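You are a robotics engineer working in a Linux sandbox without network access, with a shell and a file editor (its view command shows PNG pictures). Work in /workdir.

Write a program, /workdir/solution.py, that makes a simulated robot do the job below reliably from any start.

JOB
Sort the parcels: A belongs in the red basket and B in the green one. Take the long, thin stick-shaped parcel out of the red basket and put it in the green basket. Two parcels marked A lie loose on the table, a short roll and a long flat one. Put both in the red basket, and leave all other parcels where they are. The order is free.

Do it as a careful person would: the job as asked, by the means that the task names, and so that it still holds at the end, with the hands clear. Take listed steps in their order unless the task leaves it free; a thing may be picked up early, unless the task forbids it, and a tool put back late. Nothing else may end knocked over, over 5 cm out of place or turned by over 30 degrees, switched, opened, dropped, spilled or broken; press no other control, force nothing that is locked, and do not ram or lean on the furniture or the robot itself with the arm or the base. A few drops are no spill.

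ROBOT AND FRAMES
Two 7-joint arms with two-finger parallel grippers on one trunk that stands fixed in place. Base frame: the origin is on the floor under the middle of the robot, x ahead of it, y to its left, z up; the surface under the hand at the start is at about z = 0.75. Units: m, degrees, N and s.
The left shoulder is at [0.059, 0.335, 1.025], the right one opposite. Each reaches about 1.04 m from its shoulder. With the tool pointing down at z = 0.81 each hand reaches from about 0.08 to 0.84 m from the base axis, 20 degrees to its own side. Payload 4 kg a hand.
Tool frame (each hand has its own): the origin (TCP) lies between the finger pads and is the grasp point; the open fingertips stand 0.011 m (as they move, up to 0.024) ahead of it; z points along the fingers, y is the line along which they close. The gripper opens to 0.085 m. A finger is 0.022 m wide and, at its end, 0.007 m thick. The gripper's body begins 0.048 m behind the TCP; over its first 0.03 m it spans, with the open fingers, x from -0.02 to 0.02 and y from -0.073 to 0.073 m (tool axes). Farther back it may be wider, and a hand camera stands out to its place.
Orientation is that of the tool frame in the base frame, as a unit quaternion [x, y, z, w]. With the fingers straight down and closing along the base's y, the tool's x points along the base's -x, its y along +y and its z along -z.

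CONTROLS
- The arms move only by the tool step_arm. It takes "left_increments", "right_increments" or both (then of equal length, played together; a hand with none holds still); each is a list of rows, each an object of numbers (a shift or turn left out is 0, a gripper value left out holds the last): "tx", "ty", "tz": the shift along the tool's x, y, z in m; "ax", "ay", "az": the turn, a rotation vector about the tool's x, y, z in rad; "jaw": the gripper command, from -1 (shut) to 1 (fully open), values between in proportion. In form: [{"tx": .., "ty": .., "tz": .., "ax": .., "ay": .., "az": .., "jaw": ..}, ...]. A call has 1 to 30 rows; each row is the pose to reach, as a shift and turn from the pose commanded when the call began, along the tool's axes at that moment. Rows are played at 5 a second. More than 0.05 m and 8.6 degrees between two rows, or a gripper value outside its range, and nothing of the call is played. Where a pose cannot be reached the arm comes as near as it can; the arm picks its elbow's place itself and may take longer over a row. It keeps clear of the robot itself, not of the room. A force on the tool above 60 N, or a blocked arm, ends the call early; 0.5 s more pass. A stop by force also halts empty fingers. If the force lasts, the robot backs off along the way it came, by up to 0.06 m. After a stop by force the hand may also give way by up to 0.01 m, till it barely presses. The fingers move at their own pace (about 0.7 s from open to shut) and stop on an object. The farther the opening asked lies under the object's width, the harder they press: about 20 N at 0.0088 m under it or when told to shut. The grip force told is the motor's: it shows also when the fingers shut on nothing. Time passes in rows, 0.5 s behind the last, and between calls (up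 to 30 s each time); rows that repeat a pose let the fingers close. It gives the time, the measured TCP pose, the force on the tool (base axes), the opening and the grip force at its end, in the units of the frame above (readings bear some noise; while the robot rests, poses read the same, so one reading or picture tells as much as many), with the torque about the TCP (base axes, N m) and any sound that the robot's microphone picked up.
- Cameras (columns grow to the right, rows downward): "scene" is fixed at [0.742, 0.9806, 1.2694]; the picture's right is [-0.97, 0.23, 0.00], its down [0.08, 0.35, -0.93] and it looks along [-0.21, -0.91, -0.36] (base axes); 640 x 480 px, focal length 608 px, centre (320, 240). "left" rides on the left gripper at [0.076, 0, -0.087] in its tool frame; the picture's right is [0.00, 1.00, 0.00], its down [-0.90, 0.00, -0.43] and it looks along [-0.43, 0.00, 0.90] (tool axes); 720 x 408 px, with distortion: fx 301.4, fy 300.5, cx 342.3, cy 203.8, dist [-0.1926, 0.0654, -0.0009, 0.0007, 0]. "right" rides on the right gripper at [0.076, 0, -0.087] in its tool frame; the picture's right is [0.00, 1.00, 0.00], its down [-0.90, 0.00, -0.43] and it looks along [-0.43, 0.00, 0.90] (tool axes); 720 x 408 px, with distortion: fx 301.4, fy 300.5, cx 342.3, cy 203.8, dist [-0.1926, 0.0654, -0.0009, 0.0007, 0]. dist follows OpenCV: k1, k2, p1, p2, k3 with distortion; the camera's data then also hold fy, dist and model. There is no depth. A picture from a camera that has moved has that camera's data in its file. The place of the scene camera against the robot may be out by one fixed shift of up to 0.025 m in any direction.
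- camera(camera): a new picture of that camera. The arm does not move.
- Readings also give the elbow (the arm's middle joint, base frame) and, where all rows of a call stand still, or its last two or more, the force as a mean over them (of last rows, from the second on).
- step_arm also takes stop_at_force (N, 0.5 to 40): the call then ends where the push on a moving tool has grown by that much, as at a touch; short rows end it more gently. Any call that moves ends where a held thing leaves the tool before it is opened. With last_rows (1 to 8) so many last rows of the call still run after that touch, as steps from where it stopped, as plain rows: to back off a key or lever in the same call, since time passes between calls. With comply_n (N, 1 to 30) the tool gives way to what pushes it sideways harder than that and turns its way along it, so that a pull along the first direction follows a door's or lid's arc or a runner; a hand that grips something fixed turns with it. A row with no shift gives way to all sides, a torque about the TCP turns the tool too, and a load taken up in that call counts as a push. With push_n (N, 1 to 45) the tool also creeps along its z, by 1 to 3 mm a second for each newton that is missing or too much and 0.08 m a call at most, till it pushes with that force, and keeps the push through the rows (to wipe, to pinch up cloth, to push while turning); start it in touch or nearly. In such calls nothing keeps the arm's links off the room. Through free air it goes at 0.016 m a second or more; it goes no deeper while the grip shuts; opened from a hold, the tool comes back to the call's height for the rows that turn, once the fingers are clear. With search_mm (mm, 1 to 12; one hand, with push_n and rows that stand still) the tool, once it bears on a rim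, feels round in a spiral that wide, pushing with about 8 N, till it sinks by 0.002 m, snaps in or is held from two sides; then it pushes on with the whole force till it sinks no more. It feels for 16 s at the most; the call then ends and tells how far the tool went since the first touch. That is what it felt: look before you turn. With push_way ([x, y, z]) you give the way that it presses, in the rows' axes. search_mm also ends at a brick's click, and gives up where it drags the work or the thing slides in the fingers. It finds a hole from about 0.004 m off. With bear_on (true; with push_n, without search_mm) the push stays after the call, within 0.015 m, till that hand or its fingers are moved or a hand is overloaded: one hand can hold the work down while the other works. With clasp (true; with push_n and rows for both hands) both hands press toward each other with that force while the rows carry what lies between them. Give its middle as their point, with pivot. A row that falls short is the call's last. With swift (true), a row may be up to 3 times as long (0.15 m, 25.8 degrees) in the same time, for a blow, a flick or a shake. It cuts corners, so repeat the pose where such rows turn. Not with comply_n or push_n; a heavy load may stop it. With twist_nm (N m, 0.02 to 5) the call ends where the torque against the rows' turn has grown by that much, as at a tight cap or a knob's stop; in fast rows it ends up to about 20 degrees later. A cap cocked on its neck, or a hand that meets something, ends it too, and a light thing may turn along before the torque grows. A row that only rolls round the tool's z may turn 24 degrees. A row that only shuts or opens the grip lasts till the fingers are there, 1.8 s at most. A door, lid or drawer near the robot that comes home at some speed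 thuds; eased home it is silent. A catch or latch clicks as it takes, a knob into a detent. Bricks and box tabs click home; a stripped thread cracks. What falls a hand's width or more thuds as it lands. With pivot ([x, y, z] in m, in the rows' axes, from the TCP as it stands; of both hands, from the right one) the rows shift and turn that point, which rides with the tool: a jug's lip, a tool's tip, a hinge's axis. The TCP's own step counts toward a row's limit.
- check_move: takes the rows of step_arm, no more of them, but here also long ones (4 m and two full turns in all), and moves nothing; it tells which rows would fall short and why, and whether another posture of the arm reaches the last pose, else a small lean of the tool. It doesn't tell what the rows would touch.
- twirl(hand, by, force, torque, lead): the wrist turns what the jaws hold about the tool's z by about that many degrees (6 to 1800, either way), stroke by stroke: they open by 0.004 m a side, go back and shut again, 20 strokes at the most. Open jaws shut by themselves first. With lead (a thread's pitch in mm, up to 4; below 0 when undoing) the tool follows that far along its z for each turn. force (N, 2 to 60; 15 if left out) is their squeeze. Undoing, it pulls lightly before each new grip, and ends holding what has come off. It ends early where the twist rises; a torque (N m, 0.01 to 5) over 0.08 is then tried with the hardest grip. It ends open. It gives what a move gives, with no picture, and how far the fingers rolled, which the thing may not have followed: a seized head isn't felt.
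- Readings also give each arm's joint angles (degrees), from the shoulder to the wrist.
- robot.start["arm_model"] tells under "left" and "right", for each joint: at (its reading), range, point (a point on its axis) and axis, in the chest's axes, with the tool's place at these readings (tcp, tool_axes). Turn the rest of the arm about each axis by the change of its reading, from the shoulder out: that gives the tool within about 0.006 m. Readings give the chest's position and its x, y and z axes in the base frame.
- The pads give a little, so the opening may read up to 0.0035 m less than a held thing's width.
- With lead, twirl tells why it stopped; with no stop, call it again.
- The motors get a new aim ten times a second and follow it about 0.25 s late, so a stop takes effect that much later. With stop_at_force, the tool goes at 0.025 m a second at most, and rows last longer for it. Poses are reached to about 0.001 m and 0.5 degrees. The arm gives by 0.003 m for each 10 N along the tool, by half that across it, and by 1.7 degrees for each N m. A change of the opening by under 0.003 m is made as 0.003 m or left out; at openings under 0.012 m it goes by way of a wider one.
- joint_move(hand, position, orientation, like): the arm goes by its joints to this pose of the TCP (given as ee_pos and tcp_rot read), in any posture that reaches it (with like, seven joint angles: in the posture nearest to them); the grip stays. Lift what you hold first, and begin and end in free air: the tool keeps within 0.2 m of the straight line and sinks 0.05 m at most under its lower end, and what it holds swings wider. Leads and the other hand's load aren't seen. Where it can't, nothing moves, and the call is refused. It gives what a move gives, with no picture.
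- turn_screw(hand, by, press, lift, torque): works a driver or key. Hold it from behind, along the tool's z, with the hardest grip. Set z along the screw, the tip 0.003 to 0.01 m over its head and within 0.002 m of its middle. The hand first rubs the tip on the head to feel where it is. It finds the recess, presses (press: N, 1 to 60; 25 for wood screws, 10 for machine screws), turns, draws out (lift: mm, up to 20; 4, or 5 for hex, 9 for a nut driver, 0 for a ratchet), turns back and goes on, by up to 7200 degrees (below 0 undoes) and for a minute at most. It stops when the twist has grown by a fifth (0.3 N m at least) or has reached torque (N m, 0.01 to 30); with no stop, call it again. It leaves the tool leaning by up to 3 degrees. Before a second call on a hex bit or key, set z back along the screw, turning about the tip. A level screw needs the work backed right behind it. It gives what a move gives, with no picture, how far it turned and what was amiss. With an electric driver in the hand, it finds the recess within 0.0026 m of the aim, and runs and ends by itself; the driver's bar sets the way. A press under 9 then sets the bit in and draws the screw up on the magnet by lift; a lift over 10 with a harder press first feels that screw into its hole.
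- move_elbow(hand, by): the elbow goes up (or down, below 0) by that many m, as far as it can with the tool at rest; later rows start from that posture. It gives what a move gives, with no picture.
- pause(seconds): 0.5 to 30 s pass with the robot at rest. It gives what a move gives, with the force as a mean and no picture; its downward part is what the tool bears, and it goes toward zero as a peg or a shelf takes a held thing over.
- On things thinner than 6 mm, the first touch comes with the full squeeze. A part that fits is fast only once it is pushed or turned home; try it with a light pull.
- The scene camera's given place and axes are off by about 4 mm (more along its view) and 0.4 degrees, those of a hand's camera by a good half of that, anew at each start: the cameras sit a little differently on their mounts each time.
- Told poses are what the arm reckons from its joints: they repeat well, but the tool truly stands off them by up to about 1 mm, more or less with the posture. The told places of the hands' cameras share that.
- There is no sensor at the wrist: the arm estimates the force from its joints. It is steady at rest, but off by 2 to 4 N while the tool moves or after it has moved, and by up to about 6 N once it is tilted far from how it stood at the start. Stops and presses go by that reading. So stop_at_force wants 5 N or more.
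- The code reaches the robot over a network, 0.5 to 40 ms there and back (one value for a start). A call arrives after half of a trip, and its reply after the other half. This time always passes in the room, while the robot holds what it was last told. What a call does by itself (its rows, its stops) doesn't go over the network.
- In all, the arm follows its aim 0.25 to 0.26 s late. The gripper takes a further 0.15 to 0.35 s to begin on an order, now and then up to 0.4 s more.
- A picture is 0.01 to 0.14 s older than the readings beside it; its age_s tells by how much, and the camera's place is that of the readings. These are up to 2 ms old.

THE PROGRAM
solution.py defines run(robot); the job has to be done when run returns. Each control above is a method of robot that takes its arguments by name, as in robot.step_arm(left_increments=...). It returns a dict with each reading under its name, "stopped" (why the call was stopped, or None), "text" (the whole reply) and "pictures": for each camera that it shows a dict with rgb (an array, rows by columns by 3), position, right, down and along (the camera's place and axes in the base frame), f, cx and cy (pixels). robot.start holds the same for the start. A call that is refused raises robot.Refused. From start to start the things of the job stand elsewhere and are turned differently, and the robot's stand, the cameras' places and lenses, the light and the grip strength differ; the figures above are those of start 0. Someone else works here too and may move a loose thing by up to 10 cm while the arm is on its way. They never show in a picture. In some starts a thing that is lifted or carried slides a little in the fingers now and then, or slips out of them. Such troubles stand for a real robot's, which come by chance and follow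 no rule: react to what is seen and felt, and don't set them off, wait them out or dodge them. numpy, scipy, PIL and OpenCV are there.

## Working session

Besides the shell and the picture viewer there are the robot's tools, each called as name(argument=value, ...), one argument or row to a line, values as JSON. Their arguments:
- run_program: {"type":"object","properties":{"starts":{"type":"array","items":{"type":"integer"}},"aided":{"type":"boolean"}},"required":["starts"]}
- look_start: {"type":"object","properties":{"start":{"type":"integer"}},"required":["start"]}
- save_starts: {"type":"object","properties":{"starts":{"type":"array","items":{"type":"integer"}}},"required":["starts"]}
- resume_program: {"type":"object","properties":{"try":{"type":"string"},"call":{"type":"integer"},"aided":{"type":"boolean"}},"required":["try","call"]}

Start 0 reads:
t: 0.0
left_ee_pos: [0.42, 0.1869, 1.1278]
left_tcp_rot: [0.0, 1.0, 0.0, 0.0]
left_force: [0.0, 0.0, 0.0]
left_wrist_torque: [0.0, 0.0, 0.0]
left_width: 0.0851
left_finger_force: 0.0
left_joint angles: [-14.2, 15.1, -48.3, 79.1, 11.2, 90.7, 147.0]
left_elbow: [0.1601, 0.3629, 1.432]
right_ee_pos: [0.4318, -0.1579, 1.1084]
right_tcp_rot: [0.0, 1.0, 0.0, 0.0]
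right_force: [0.0, 0.0, 0.0]
right_wrist_torque: [0.0, 0.0, 0.0]
right_width: 0.0851
right_finger_force: 0.1
right_joint angles: [-3.2, 17.0, -39.1, 78.9, 10.6, 87.8, 144.9]
right_elbow: [0.1781, -0.3431, 1.428]
chest position: [0.0001, -0.0001, 1.0249]
chest axes: [[1.0, -0.0002, 0.0], [0.0002, 1.0, 0.0], [0.0, 0.0, 1.0]]
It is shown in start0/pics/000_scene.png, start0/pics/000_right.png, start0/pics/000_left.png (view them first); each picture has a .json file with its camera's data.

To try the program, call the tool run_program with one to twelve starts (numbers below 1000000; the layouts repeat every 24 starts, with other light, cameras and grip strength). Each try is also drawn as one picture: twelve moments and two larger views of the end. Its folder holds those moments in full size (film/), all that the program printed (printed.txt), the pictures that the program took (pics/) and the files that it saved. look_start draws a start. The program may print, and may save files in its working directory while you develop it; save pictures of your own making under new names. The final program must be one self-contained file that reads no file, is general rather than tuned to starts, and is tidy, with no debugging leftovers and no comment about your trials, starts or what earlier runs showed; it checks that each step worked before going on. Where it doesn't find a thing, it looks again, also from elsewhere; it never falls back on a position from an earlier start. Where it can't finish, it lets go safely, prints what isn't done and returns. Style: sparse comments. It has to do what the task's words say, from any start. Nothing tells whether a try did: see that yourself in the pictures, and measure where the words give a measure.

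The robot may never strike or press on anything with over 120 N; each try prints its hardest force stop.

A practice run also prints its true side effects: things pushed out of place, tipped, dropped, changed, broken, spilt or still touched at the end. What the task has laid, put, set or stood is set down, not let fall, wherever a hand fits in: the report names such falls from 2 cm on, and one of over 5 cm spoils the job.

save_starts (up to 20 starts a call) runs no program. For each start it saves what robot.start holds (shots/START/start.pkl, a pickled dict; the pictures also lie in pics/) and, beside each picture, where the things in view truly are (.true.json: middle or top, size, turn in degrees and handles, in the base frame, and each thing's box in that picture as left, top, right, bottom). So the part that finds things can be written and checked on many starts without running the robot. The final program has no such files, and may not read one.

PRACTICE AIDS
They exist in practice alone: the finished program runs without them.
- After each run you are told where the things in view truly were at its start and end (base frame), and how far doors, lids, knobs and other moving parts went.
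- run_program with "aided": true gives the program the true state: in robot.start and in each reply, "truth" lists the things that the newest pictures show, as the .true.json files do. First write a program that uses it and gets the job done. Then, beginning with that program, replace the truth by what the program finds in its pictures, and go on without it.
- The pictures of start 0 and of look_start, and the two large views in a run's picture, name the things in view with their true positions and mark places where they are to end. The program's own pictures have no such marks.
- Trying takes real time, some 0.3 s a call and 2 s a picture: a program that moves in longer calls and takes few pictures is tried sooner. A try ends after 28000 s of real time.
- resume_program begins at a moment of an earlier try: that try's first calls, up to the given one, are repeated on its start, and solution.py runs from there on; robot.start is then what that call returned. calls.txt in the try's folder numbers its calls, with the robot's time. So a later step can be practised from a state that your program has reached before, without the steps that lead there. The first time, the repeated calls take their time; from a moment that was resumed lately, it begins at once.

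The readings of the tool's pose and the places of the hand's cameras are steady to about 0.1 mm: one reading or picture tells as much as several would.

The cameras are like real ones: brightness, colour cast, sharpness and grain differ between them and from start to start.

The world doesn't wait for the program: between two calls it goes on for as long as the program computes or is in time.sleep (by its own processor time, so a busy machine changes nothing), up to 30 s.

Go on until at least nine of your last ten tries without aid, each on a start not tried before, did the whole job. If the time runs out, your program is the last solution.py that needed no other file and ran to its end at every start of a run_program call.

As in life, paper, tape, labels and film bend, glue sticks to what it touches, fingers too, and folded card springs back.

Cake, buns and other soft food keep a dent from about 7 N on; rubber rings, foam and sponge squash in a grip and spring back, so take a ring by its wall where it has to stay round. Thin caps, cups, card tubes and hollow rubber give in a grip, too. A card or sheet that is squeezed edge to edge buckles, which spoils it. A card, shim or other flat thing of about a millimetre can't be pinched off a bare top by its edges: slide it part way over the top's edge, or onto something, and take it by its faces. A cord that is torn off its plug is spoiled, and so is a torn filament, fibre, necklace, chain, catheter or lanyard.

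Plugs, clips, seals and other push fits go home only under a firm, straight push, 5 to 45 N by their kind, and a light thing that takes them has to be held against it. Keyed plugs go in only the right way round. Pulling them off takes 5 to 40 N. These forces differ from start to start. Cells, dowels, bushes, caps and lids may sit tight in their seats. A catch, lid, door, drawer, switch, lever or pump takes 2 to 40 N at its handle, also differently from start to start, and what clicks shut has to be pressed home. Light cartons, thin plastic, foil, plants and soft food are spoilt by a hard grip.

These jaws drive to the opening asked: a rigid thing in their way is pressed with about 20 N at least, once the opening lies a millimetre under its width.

```bash
cd /workdir; ls -laR . | head -50; cat start0/pics/*.json; nproc; free -g; python3 -c "import cv2, scipy, numpy, sys; print(cv2.__version__, scipy.__version__, numpy.__version__, sys.version)"; pip list 2>/dev/null
```

```text
.:
total 16
drwxr-xr-x  4 agent agent 4096 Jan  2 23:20 .
drwxr-xr-x 22 root  root  4096 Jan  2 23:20 ..
drwxr-xr-x  2 agent agent 4096 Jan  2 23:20 pics
drwxr-xr-x  3 agent agent 4096 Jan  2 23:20 start0

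./pics:
total 8
drwxr-xr-x 2 agent agent 4096 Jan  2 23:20 .
drwxr-xr-x 4 agent agent 4096 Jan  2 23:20 ..

./start0:
total 12
drwxr-xr-x 3 agent agent 4096 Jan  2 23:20 .
drwxr-xr-x 4 agent agent 4096 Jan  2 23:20 ..
drwxr-xr-x 2 agent agent 4096 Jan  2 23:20 pics

./start0/pics:
total 1316
drwxr-xr-x 2 agent agent   4096 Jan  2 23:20 .
drwxr-xr-x 3 agent agent   4096 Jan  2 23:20 ..
-rw-r--r-- 1 agent agent    274 Jan  1  1970 000_left.json
-rw-r--r-- 1 agent agent 420578 Jan  1  1970 000_left.png
-rw-r--r-- 1 agent agent    276 Jan  1  1970 000_right.json
-rw-r--r-- 1 agent agent 427236 Jan  1  1970 000_right.png
-rw-r--r-- 1 agent agent    196 Jan  1  1970 000_scene.json
-rw-r--r-- 1 agent agent 472478 Jan  1  1970 000_scene.png
{"position": [0.3442, 0.1876, 1.2154], "right": [0.0001, 1.0, 0.0005], "down": [0.9024, -0.0003, 0.4309], "along": [0.4309, 0.0004, -0.9024], "f": 301.4, "cx": 342.3, "cy": 203.8, "fy": 300.5, "dist": [-0.1926, 0.0654, -0.0009, 0.0007, 0], "model": "radial", "age_s": 0.027}{"position": [0.3569, -0.1567, 1.1943], "right": [0.0011, 1.0, 0.0001], "down": [0.9022, -0.0011, 0.4312], "along": [0.4312, -0.0003, -0.9022], "f": 301.4, "cx": 342.3, "cy": 203.8, "fy": 300.5, "dist": [-0.1926, 0.0654, -0.0009, 0.0007, 0], "model": "radial", "age_s": 0.039}{"position": [0.742, 0.9806, 1.2694], "right": [-0.9742, 0.2256, 0.0], "down": [0.0816, 0.3526, -0.9322], "along": [-0.2103, -0.9082, -0.3619], "f": 608.5, "cx": 320.0, "cy": 240.0, "age_s": 0.09}2
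               total        used        free      shared  buff/cache   available
Mem:               3           0           3           0           0           3
Swap:              0           0           0
4.12.0 1.16.1 2.3.5 3.13.15 (main, Aug  5 2026, 12:25:43) [GCC 15.3.0]
```

View /workdir/start0/pics/000_scene.png

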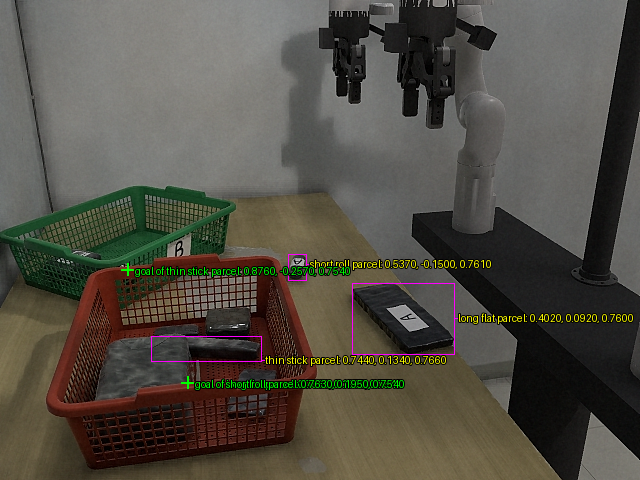

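View /workdir/start0/pics/000_left.png

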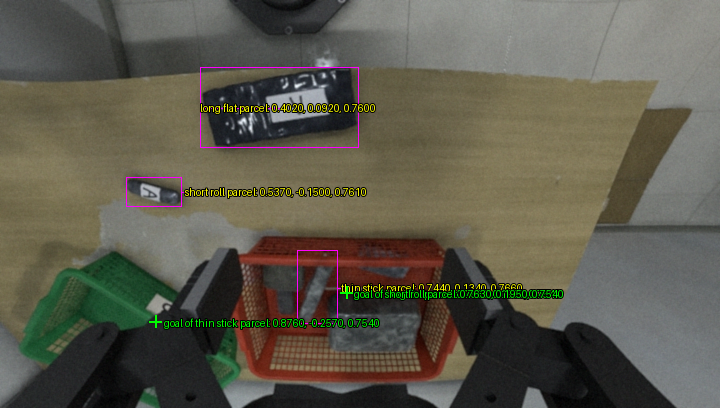

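View /workdir/start0/pics/000_right.png

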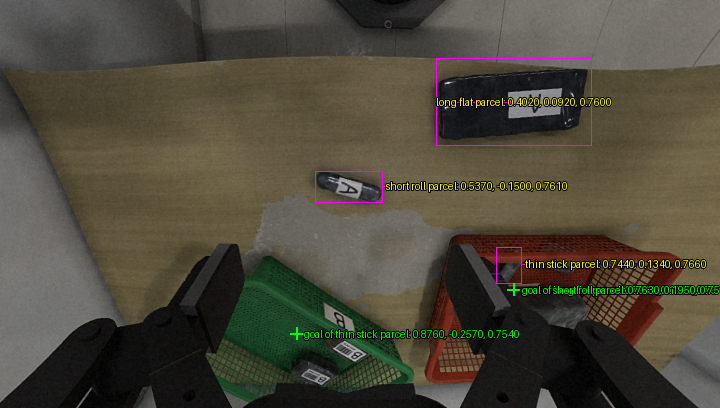

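save_starts(
  starts=[0,1,2,3,4,5,6,7,8,9,10,11],
)

```text
shots/0: start.pkl, pics/000_scene.true.json, pics/000_right.true.json, pics/000_left.true.json
shots/1: start.pkl, pics/000_scene.true.json, pics/000_right.true.json, pics/000_left.true.json
shots/2: start.pkl, pics/000_scene.true.json, pics/000_right.true.json, pics/000_left.true.json
shots/3: start.pkl, pics/000_scene.true.json, pics/000_right.true.json, pics/000_left.true.json
shots/4: start.pkl, pics/000_scene.true.json, pics/000_right.true.json, pics/000_left.true.json
shots/5: start.pkl, pics/000_scene.true.json, pics/000_right.true.json, pics/000_left.true.json
shots/6: start.pkl, pics/000_scene.true.json, pics/000_right.true.json, pics/000_left.true.json
shots/7: start.pkl, pics/000_scene.true.json, pics/000_right.true.json, pics/000_left.true.json
shots/8: start.pkl, pics/000_scene.true.json, pics/000_right.true.json, pics/000_left.true.json
shots/9: start.pkl, pics/000_scene.true.json, pics/000_right.true.json, pics/000_left.true.json
shots/10: start.pkl, pics/000_scene.true.json, pics/000_right.true.json, pics/000_left.true.json
shots/11: start.pkl, pics/000_scene.true.json, pics/000_right.true.json, pics/000_left.true.json
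```

```bash
cd /workdir; ls -R shots | head -40; cat shots/0/pics/*.true.json
```

```text
shots:
0
1
10
11
2
3
4
5
6
7
8
9

shots/0:
pics
start.pkl

shots/0/pics:
000_left.json
000_left.png
000_left.true.json
000_right.json
000_right.png
000_right.true.json
000_scene.json
000_scene.png
000_scene.true.json

shots/1:
pics
start.pkl

shots/1/pics:
000_left.json
000_left.png
000_left.true.json
000_right.json
000_right.png
000_right.true.json
{"time_s": 0.0, "things": [{"name": "thin stick parcel", "centre": [0.744, 0.134, 0.766], "size": [0.183, 0.029, 0.024], "yaw": -20.0, "tilt": 180, "foot_top_z": [0.754, 0.778], "box": [297, 250, 337, 323]}, {"name": "green basket", "top": [0.876, -0.257, 0.754], "size": [0.32, 0.244], "yaw": -131.0}, {"name": "long flat parcel", "centre": [0.402, 0.092, 0.76], "size": [0.227, 0.091, 0.02], "yaw": -83.0, "tilt": 0, "foot_top_z": [0.75, 0.77], "box": [200, 67, 358, 147]}, {"name": "red basket", "top": [0.763, 0.195, 0.754], "size": [0.32, 0.244], "yaw": -91.0}, {"name": "short roll parcel", "centre": [0.537, -0.15, 0.761], "size": [0.107, 0.029, 0.022], "yaw": -106.0, "tilt": 0, "foot_top_z": [0.75, 0.772], "box": [126, 177, 181, 206]}]}{"time_s": 0.0, "things": [{"name": "thin stick parcel", "centre": [0.744, 0.134, 0.766], "size": [0.183, 0.029, 0.024], "yaw": -20.0, "tilt": 180, "foot_top_z": [0.754, 0.778], "box": [496, 247, 521, 283]}, {"name": "green basket", "top": [0.876, -0.257, 0.754], "size": [0.32, 0.244], "yaw": -131.0}, {"name": "long flat parcel", "centre": [0.402, 0.092, 0.76], "size": [0.227, 0.091, 0.02], "yaw": -83.0, "tilt": 0, "foot_top_z": [0.75, 0.77], "box": [436, 58, 591, 145]}, {"name": "red basket", "top": [0.763, 0.195, 0.754], "size": [0.32, 0.244], "yaw": -91.0}, {"name": "short roll parcel", "centre": [0.537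, -0.15, 0.761], "size": [0.107, 0.029, 0.022], "yaw": -106.0, "tilt": 0, "foot_top_z": [0.75, 0.772], "box": [315, 171, 382, 202]}]}{"time_s": 0.0, "things": [{"name": "thin stick parcel", "centre": [0.744, 0.134, 0.766], "size": [0.183, 0.029, 0.024], "yaw": -20.0, "tilt": 180, "foot_top_z": [0.754, 0.778], "box": [151, 336, 261, 361]}, {"name": "green basket", "top": [0.876, -0.257, 0.754], "size": [0.32, 0.244], "yaw": -131.0}, {"name": "long flat parcel", "centre": [0.402, 0.092, 0.76], "size": [0.227, 0.091, 0.02], "yaw": -83.0, "tilt": 0, "foot_top_z": [0.75, 0.77], "box": [352, 283, 454, 354]}, {"name": "red basket", "top": [0.763, 0.195, 0.754], "size": [0.32, 0.244], "yaw": -91.0}, {"name": "short roll parcel", "centre": [0.537, -0.15, 0.761], "size": [0.107, 0.029, 0.022], "yaw": -106.0, "tilt": 0, "foot_top_z": [0.75, 0.772], "box": [288, 254, 306, 280]}]}
```

```bash
cd /workdir; cat > ls_true.py <<'E'
import json,glob,sys,os,pickle
for s in sorted(int(x) for x in os.listdir('shots')):
    th={}
    for f in glob.glob(f'shots/{s}/pics/*.true.json'):
        for t in json.load(open(f))['things']: th[t['name']]=t
    d=pickle.load(open(f'shots/{s}/start.pkl','rb'))
    print(s, d['left_ee_pos'], d['right_ee_pos'], d['pictures']['scene']['position'], d['pictures']['scene']['f'], d['pictures']['left']['f'], d['chest position'])
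    for n in sorted(th):
        t=th[n]; print('   ',n,t.get('centre',t.get('top')),t['size'],t['yaw'],t.get('tilt'),t.get('foot_top_z'))
E
python3 ls_true.py; python3 -c "
import pickle
d=pickle.load(open('shots/0/start.pkl','rb'))
for k,v in d.items():
    if k!='pictures': print(k,repr(v))
for k,v in d['pictures'].items(): print(k,{a:b for a,b in v.items() if a!='rgb'})
"
python3 -c "
import cv2,numpy as np
for c in ['scene','left','right']:
  for g in range(2):
    im=[cv2.imread(f'shots/{s}/pics/000_{c}.png') for s in range(g*6,g*6+6)]
    if c=='scene': m=np.vstack([np.hstack(im[i*3:i*3+3]) for i in range(2)])
    else: m=np.vstack([np.hstack(im[i*2:i*2+2]) for i in range(3)])
    cv2.imwrite(f'/tmp/m_{c}{g}.png',m)
"
```

```text
0 [0.42, 0.1869, 1.1278] [0.4318, -0.1579, 1.1084] [0.742  0.9806 1.2694] 608.5 301.4 [0.0001, -0.0001, 1.0249]
    green basket [0.876, -0.257, 0.754] [0.32, 0.244] -131.0 None None
    long flat parcel [0.402, 0.092, 0.76] [0.227, 0.091, 0.02] -83.0 0 [0.75, 0.77]
    red basket [0.763, 0.195, 0.754] [0.32, 0.244] -91.0 None None
    short roll parcel [0.537, -0.15, 0.761] [0.107, 0.029, 0.022] -106.0 0 [0.75, 0.772]
    thin stick parcel [0.744, 0.134, 0.766] [0.183, 0.029, 0.024] -20.0 180 [0.754, 0.778]
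1 [0.3967, 0.2323, 1.1808] [0.4443, -0.1187, 1.1261] [0.1159 0.8253 1.1662] 655.0 301.4 [0.0, -0.0001, 1.0249]
    green basket [0.802, -0.244, 0.754] [0.32, 0.244] -72.0 None None
    long flat parcel [0.484, 0.158, 0.76] [0.227, 0.091, 0.02] -169.0 0 [0.75, 0.77]
    red basket [0.813, 0.195, 0.754] [0.32, 0.244] -91.0 None None
    short roll parcel [0.487, -0.098, 0.761] [0.107, 0.029, 0.022] -47.0 0 [0.75, 0.772]
    thin stick parcel [0.794, 0.134, 0.766] [0.183, 0.029, 0.024] -20.0 180 [0.754, 0.778]
2 [0.5024, 0.3755, 1.1015] [0.3696, -0.0696, 1.1636] [0.3746 1.0822 1.1344] 564.9 301.4 [0.0001, -0.0, 1.0248]
    big parcel [0.774, 0.297, 0.786] [0.19, 0.126, 0.064] -92.0 180 [0.754, 0.818]
    green basket [0.622, -0.364, 0.754] [0.32, 0.244] -20.0 None None
    long flat parcel [0.389, 0.433, 0.76] [0.227, 0.091, 0.02] 88.0 0 [0.75, 0.77]
    red basket [0.713, 0.245, 0.81] [0.394, 0.314, 0.12] -91.0 0 [0.75, 0.87]
    short roll parcel [0.479, -0.006, 0.761] [0.107, 0.029, 0.022] -108.0 0 [0.75, 0.772]
    small flat parcel [0.63, 0.313, 0.761] [0.105, 0.055, 0.015] -109.0 180 [0.754, 0.769]
    square parcel [0.648, 0.126, 0.77] [0.077, 0.073, 0.032] -96.0 180 [0.754, 0.786]
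    thin stick parcel [0.694, 0.184, 0.766] [0.183, 0.029, 0.024] -20.0 180 [0.754, 0.778]
3 [0.4312, 0.3321, 1.1242] [0.4452, -0.1145, 1.1281] [0.6309 1.0685 1.4219] 567.1 301.4 [0.0001, 0.0, 1.0248]
    green basket [0.808, -0.243, 0.754] [0.32, 0.244] -39.0 None None
    long flat parcel [0.425, 0.421, 0.76] [0.227, 0.091, 0.02] 45.0 0 [0.75, 0.77]
    red basket [0.763, 0.245, 0.754] [0.32, 0.244] -91.0 None None
    short roll parcel [0.38, -0.057, 0.761] [0.107, 0.029, 0.022] 128.0 0 [0.75, 0.772]
    small flat parcel [0.68, 0.313, 0.761] [0.105, 0.055, 0.015] -109.0 180 [0.754, 0.769]
    thin stick parcel [0.744, 0.184, 0.766] [0.183, 0.029, 0.024] -20.0 180 [0.754, 0.778]
4 [0.3588, 0.1122, 1.1749] [0.4227, -0.1806, 1.1392] [0.75   0.833  1.2522] 536.2 301.4 [-0.0002, 0.0, 1.0248]
    green basket [0.689, -0.413, 0.754] [0.32, 0.244] 161.0 None None
    long flat parcel [0.488, 0.068, 0.76] [0.227, 0.091, 0.02] -80.0 0 [0.75, 0.77]
    red basket [0.763, 0.145, 0.754] [0.32, 0.244] -91.0 None None
    short roll parcel [0.427, -0.142, 0.761] [0.107, 0.029, 0.022] -143.0 0 [0.75, 0.772]
    thin stick parcel [0.744, 0.084, 0.766] [0.183, 0.029, 0.024] -20.0 180 [0.754, 0.778]
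5 [0.4493, 0.3059, 1.0826] [0.3543, -0.127, 1.1554] [0.1581 1.076  1.2414] 527.6 301.4 [0.0001, 0.0, 1.0249]
    green basket [0.751, -0.323, 0.754] [0.32, 0.244] -161.0 None None
stopped None
text 't: 0.0\nleft_ee_pos: [0.42, 0.1869, 1.1278]\nleft_tcp_rot: [0.0, 1.0, 0.0, 0.0]\nleft_force: [0.0, 0.0, 0.0]\nleft_wrist_torque: [0.0, 0.0, 0.0]\nleft_width: 0.0851\nleft_finger_force: 0.0\nleft_joint angles: [-14.2, 15.1, -48.3, 79.1, 11.2, 90.7, 147.0]\nleft_elbow: [0.1601, 0.3629, 1.432]\nright_ee_pos: [0.4318, -0.1579, 1.1084]\nright_tcp_rot: [0.0, 1.0, 0.0, 0.0]\nright_force: [0.0, 0.0, 0.0]\nright_wrist_torque: [0.0, 0.0, 0.0]\nright_width: 0.0851\nright_finger_force: 0.1\nright_joint angles: [-3.2, 17.0, -39.1, 78.9, 10.6, 87.8, 144.9]\nright_elbow: [0.1781, -0.3431, 1.428]\nchest position: [0.0001, -0.0001, 1.0249]\nchest axes: [[1.0, -0.0002, 0.0], [0.0002, 1.0, 0.0], [0.0, 0.0, 1.0]]'
t 0.0
left_ee_pos [0.42, 0.1869, 1.1278]
left_tcp_rot [0.0, 1.0, 0.0, 0.0]
left_force [0.0, 0.0, 0.0]
left_wrist_torque [0.0, 0.0, 0.0]
left_width 0.0851
left_finger_force 0.0
left_joint angles [-14.2, 15.1, -48.3, 79.1, 11.2, 90.7, 147.0]
left_elbow [0.1601, 0.3629, 1.432]
right_ee_pos [0.4318, -0.1579, 1.1084]
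right_tcp_rot [0.0, 1.0, 0.0, 0.0]
right_force [0.0, 0.0, 0.0]
right_wrist_torque [0.0, 0.0, 0.0]
right_width 0.0851
right_finger_force 0.1
right_joint angles [-3.2, 17.0, -39.1, 78.9, 10.6, 87.8, 144.9]
right_elbow [0.1781, -0.3431, 1.428]
chest position [0.0001, -0.0001, 1.0249]
chest axes [[1.0, -0.0002, 0.0], [0.0002, 1.0, 0.0], [0.0, 0.0, 1.0]]
arm_model {'left': {'at': [-14.23, 15.09, -48.3, 79.1, 11.24, 90.74, 147.04], 'range': [[-175.0, 175.0], [-126.0, 126.0], [-175.0, 175.0], [2.0, 145.0], [-175.0, 175.0], [-117.0, 117.0], [-175.0, 175.0]], 'point': [[0.06, 0.33, -0.1284], [0.0587, 0.3352, 0.0], [0.1102, 0.3549, 0.2031], [0.1599, 0.3631, 0.4075], [0.3314, 0.2445, 0.4113], [0.4202, 0.1868, 0.4126], [0.4201, 0.1868, 0.2452]], 'axis': [[0.0, 0.0, -1.0], [-0.2458, 0.9693, 0.0], [0.2524, 0.064, 0.9655], [0.5352, 0.822, -0.1944], [0.8393, -0.5435, 0.0124], [0.5436, 0.8394, 0.0005], [-0.0001, 0.0007, -1.0]], 'slides': [False, False, False, False, False, False, False], 'tcp': [0.4201, 0.1869, 0.1031], 'tool_axes': [[-1.0, -0.0006, 0.0001], [-0.0006, 1.0, 0.0007], [-0.0001, 0.0007, -1.0]]}, 'right': {'at': [-3.2, 16.96, -39.08, 78.85, 10.61, 87.85, 144.94], 'range': [[-175.0, 175.0], [-126.0, 126.0], [-175.0, 175.0], [2.0, 145.0], [-175.0, 175.0], [-117.0, 117.0], [-175.0, 175.0]], 'point': [[0.06, -0.33, -0.1284], [0.0597, -0.3354, 0.0], [0.1206, -0.3452, 0.2012], [0.1783, -0.3434, 0.4036], [0.3453, -0.2187, 0.397], [0.4318, -0.1578, 0.3931], [0.4318, -0.1576, 0.2257]], 'axis': [[0.0, 0.0, 1.0], [0.0558, 0.9984, 0.0], [-0.2912, 0.0163, -0.9565], [-0.5588, 0.8087, 0.1839], [-0.8182, -0.5738, 0.0372], [-0.5742, 0.8187, -0.0001], [-0.0003, -0.0001, 1.0]], 'slides': [False, False, False, False, False, False, False], 'tcp': [0.4319, -0.1576, 0.0836], 'tool_axes': [[-1.0, 0.0004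, -0.0003], [0.0004, 1.0, 0.0001], [0.0003, 0.0001, -1.0]]}}
scene {'position': array([0.742 , 0.9806, 1.2694]), 'right': array([-0.9742,  0.2256,  0.    ]), 'down': array([ 0.0816,  0.3526, -0.9322]), 'along': array([-0.2103, -0.9082, -0.3619]), 'f': 608.5, 'cx': 320.0, 'cy': 240.0, 'age_s': 0.09}
right {'position': array([ 0.3569, -0.1567,  1.1943]), 'right': array([1.1e-03, 1.0e+00, 1.0e-04]), 'down': array([ 0.9022, -0.0011,  0.4312]), 'along': array([ 4.312e-01, -3.000e-04, -9.022e-01]), 'f': 301.4, 'cx': 342.3, 'cy': 203.8, 'fy': 300.5, 'dist': array([-0.1926,  0.0654, -0.0009,  0.0007,  0.    ]), 'model': 'radial', 'age_s': 0.039}
left {'position': array([0.3442, 0.1876, 1.2154]), 'right': array([1.e-04, 1.e+00, 5.e-04]), 'down': array([ 9.024e-01, -3.000e-04,  4.309e-01]), 'along': array([ 4.309e-01,  4.000e-04, -9.024e-01]), 'f': 301.4, 'cx': 342.3, 'cy': 203.8, 'fy': 300.5, 'dist': array([-0.1926,  0.0654, -0.0009,  0.0007,  0.    ]), 'model': 'radial', 'age_s': 0.027}Traceback (most recent call last):
  File "/workdir/ls_true.py", line 9, in <module>
    t=th[n]; print('   ',n,t.get('centre',t.get('top')),t['size'],t['yaw'],t.get('tilt'),t.get('foot_top_z'))
                                                        ~^^^^^^^^
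KeyError: 'size'
```

View /tmp/m_scene0.png

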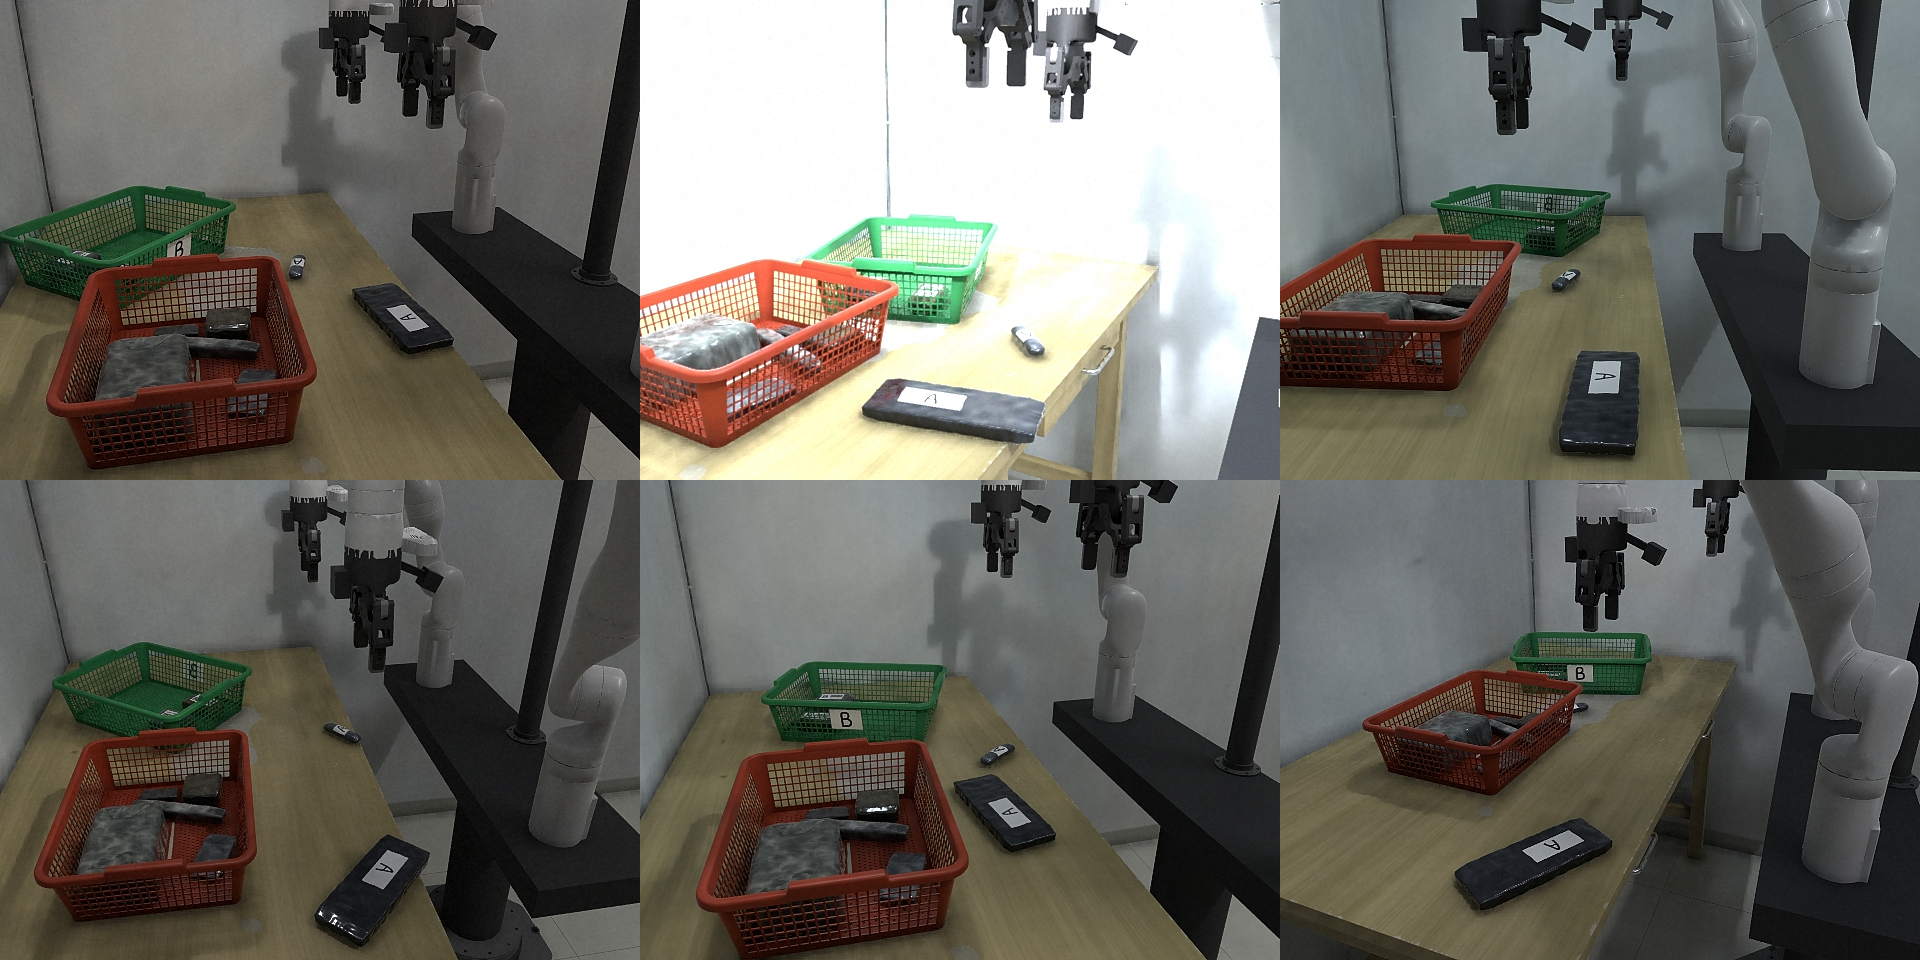

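View /tmp/m_left0.png

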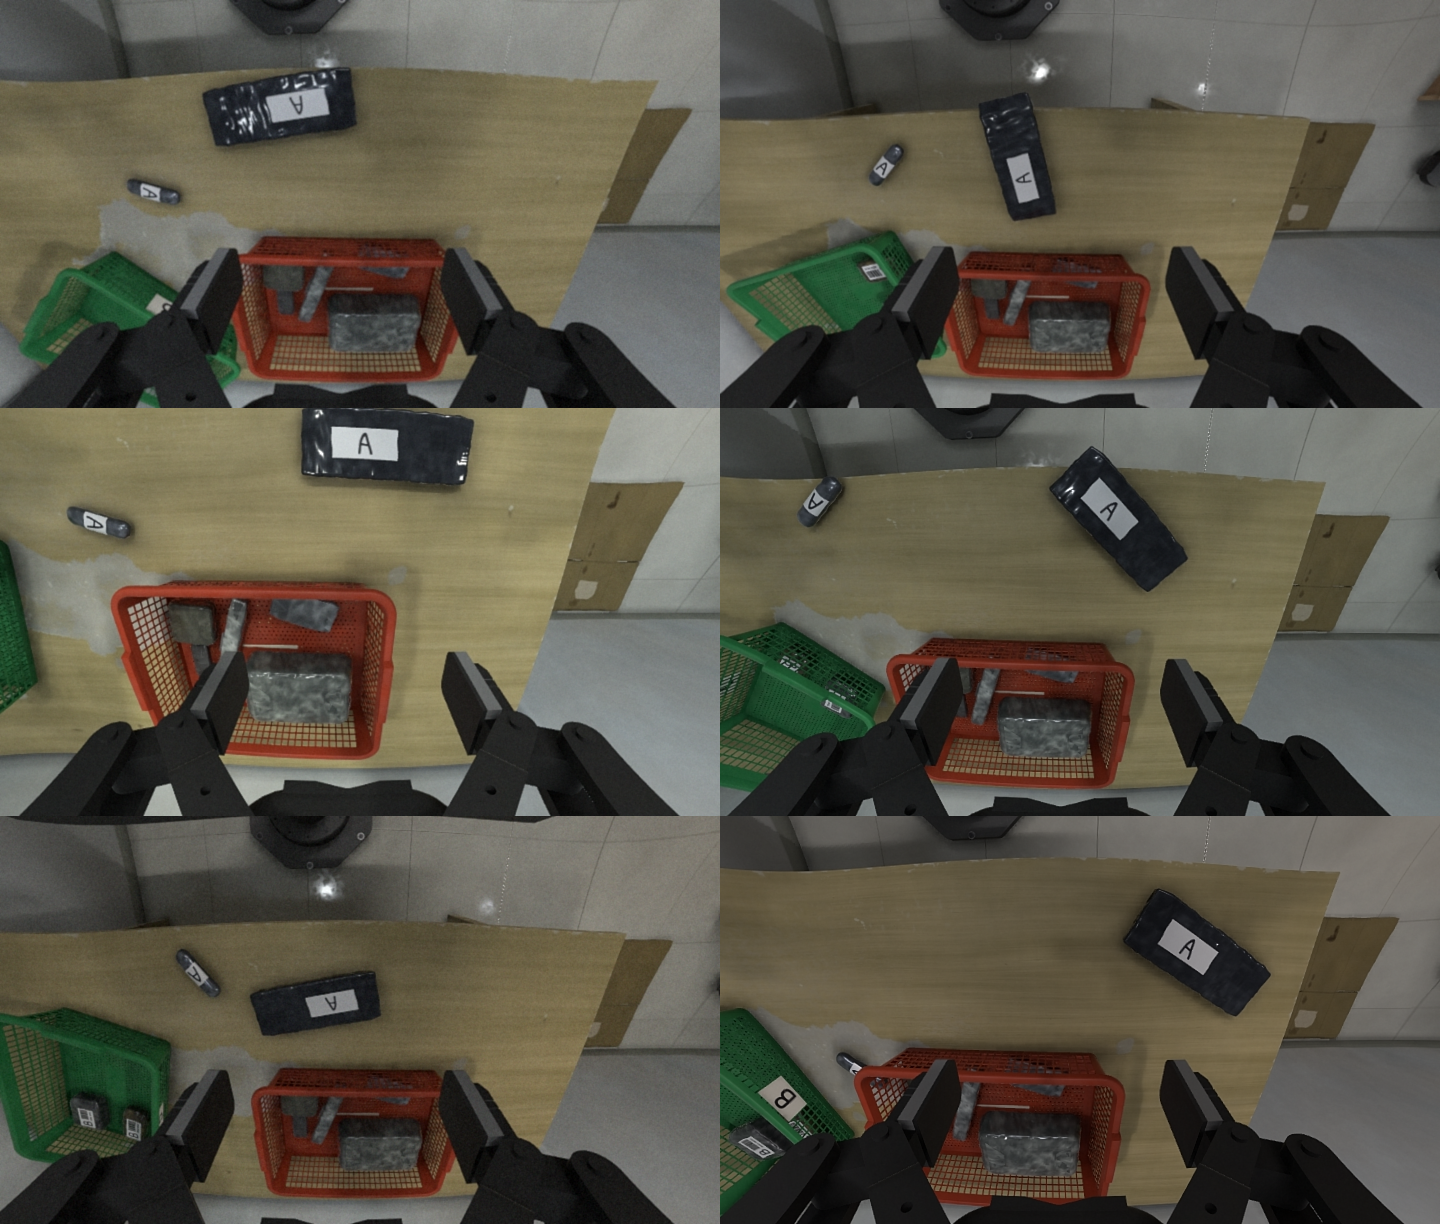

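save_starts(
  starts=[12,13,14,15,16,17,18,19,20,21,22,23],
)

```text
shots/12: start.pkl, pics/000_scene.true.json, pics/000_right.true.json, pics/000_left.true.json
shots/13: start.pkl, pics/000_scene.true.json, pics/000_right.true.json, pics/000_left.true.json
shots/14: start.pkl, pics/000_scene.true.json, pics/000_right.true.json, pics/000_left.true.json
shots/15: start.pkl, pics/000_scene.true.json, pics/000_right.true.json, pics/000_left.true.json
shots/16: start.pkl, pics/000_scene.true.json, pics/000_right.true.json, pics/000_left.true.json
shots/17: start.pkl, pics/000_scene.true.json, pics/000_right.true.json, pics/000_left.true.json
shots/18: start.pkl, pics/000_scene.true.json, pics/000_right.true.json, pics/000_left.true.json
shots/19: start.pkl, pics/000_scene.true.json, pics/000_right.true.json, pics/000_left.true.json
shots/20: start.pkl, pics/000_scene.true.json, pics/000_right.true.json, pics/000_left.true.json
shots/21: start.pkl, pics/000_scene.true.json, pics/000_right.true.json, pics/000_left.true.json
shots/22: start.pkl, pics/000_scene.true.json, pics/000_right.true.json, pics/000_left.true.json
shots/23: start.pkl, pics/000_scene.true.json, pics/000_right.true.json, pics/000_left.true.json
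```

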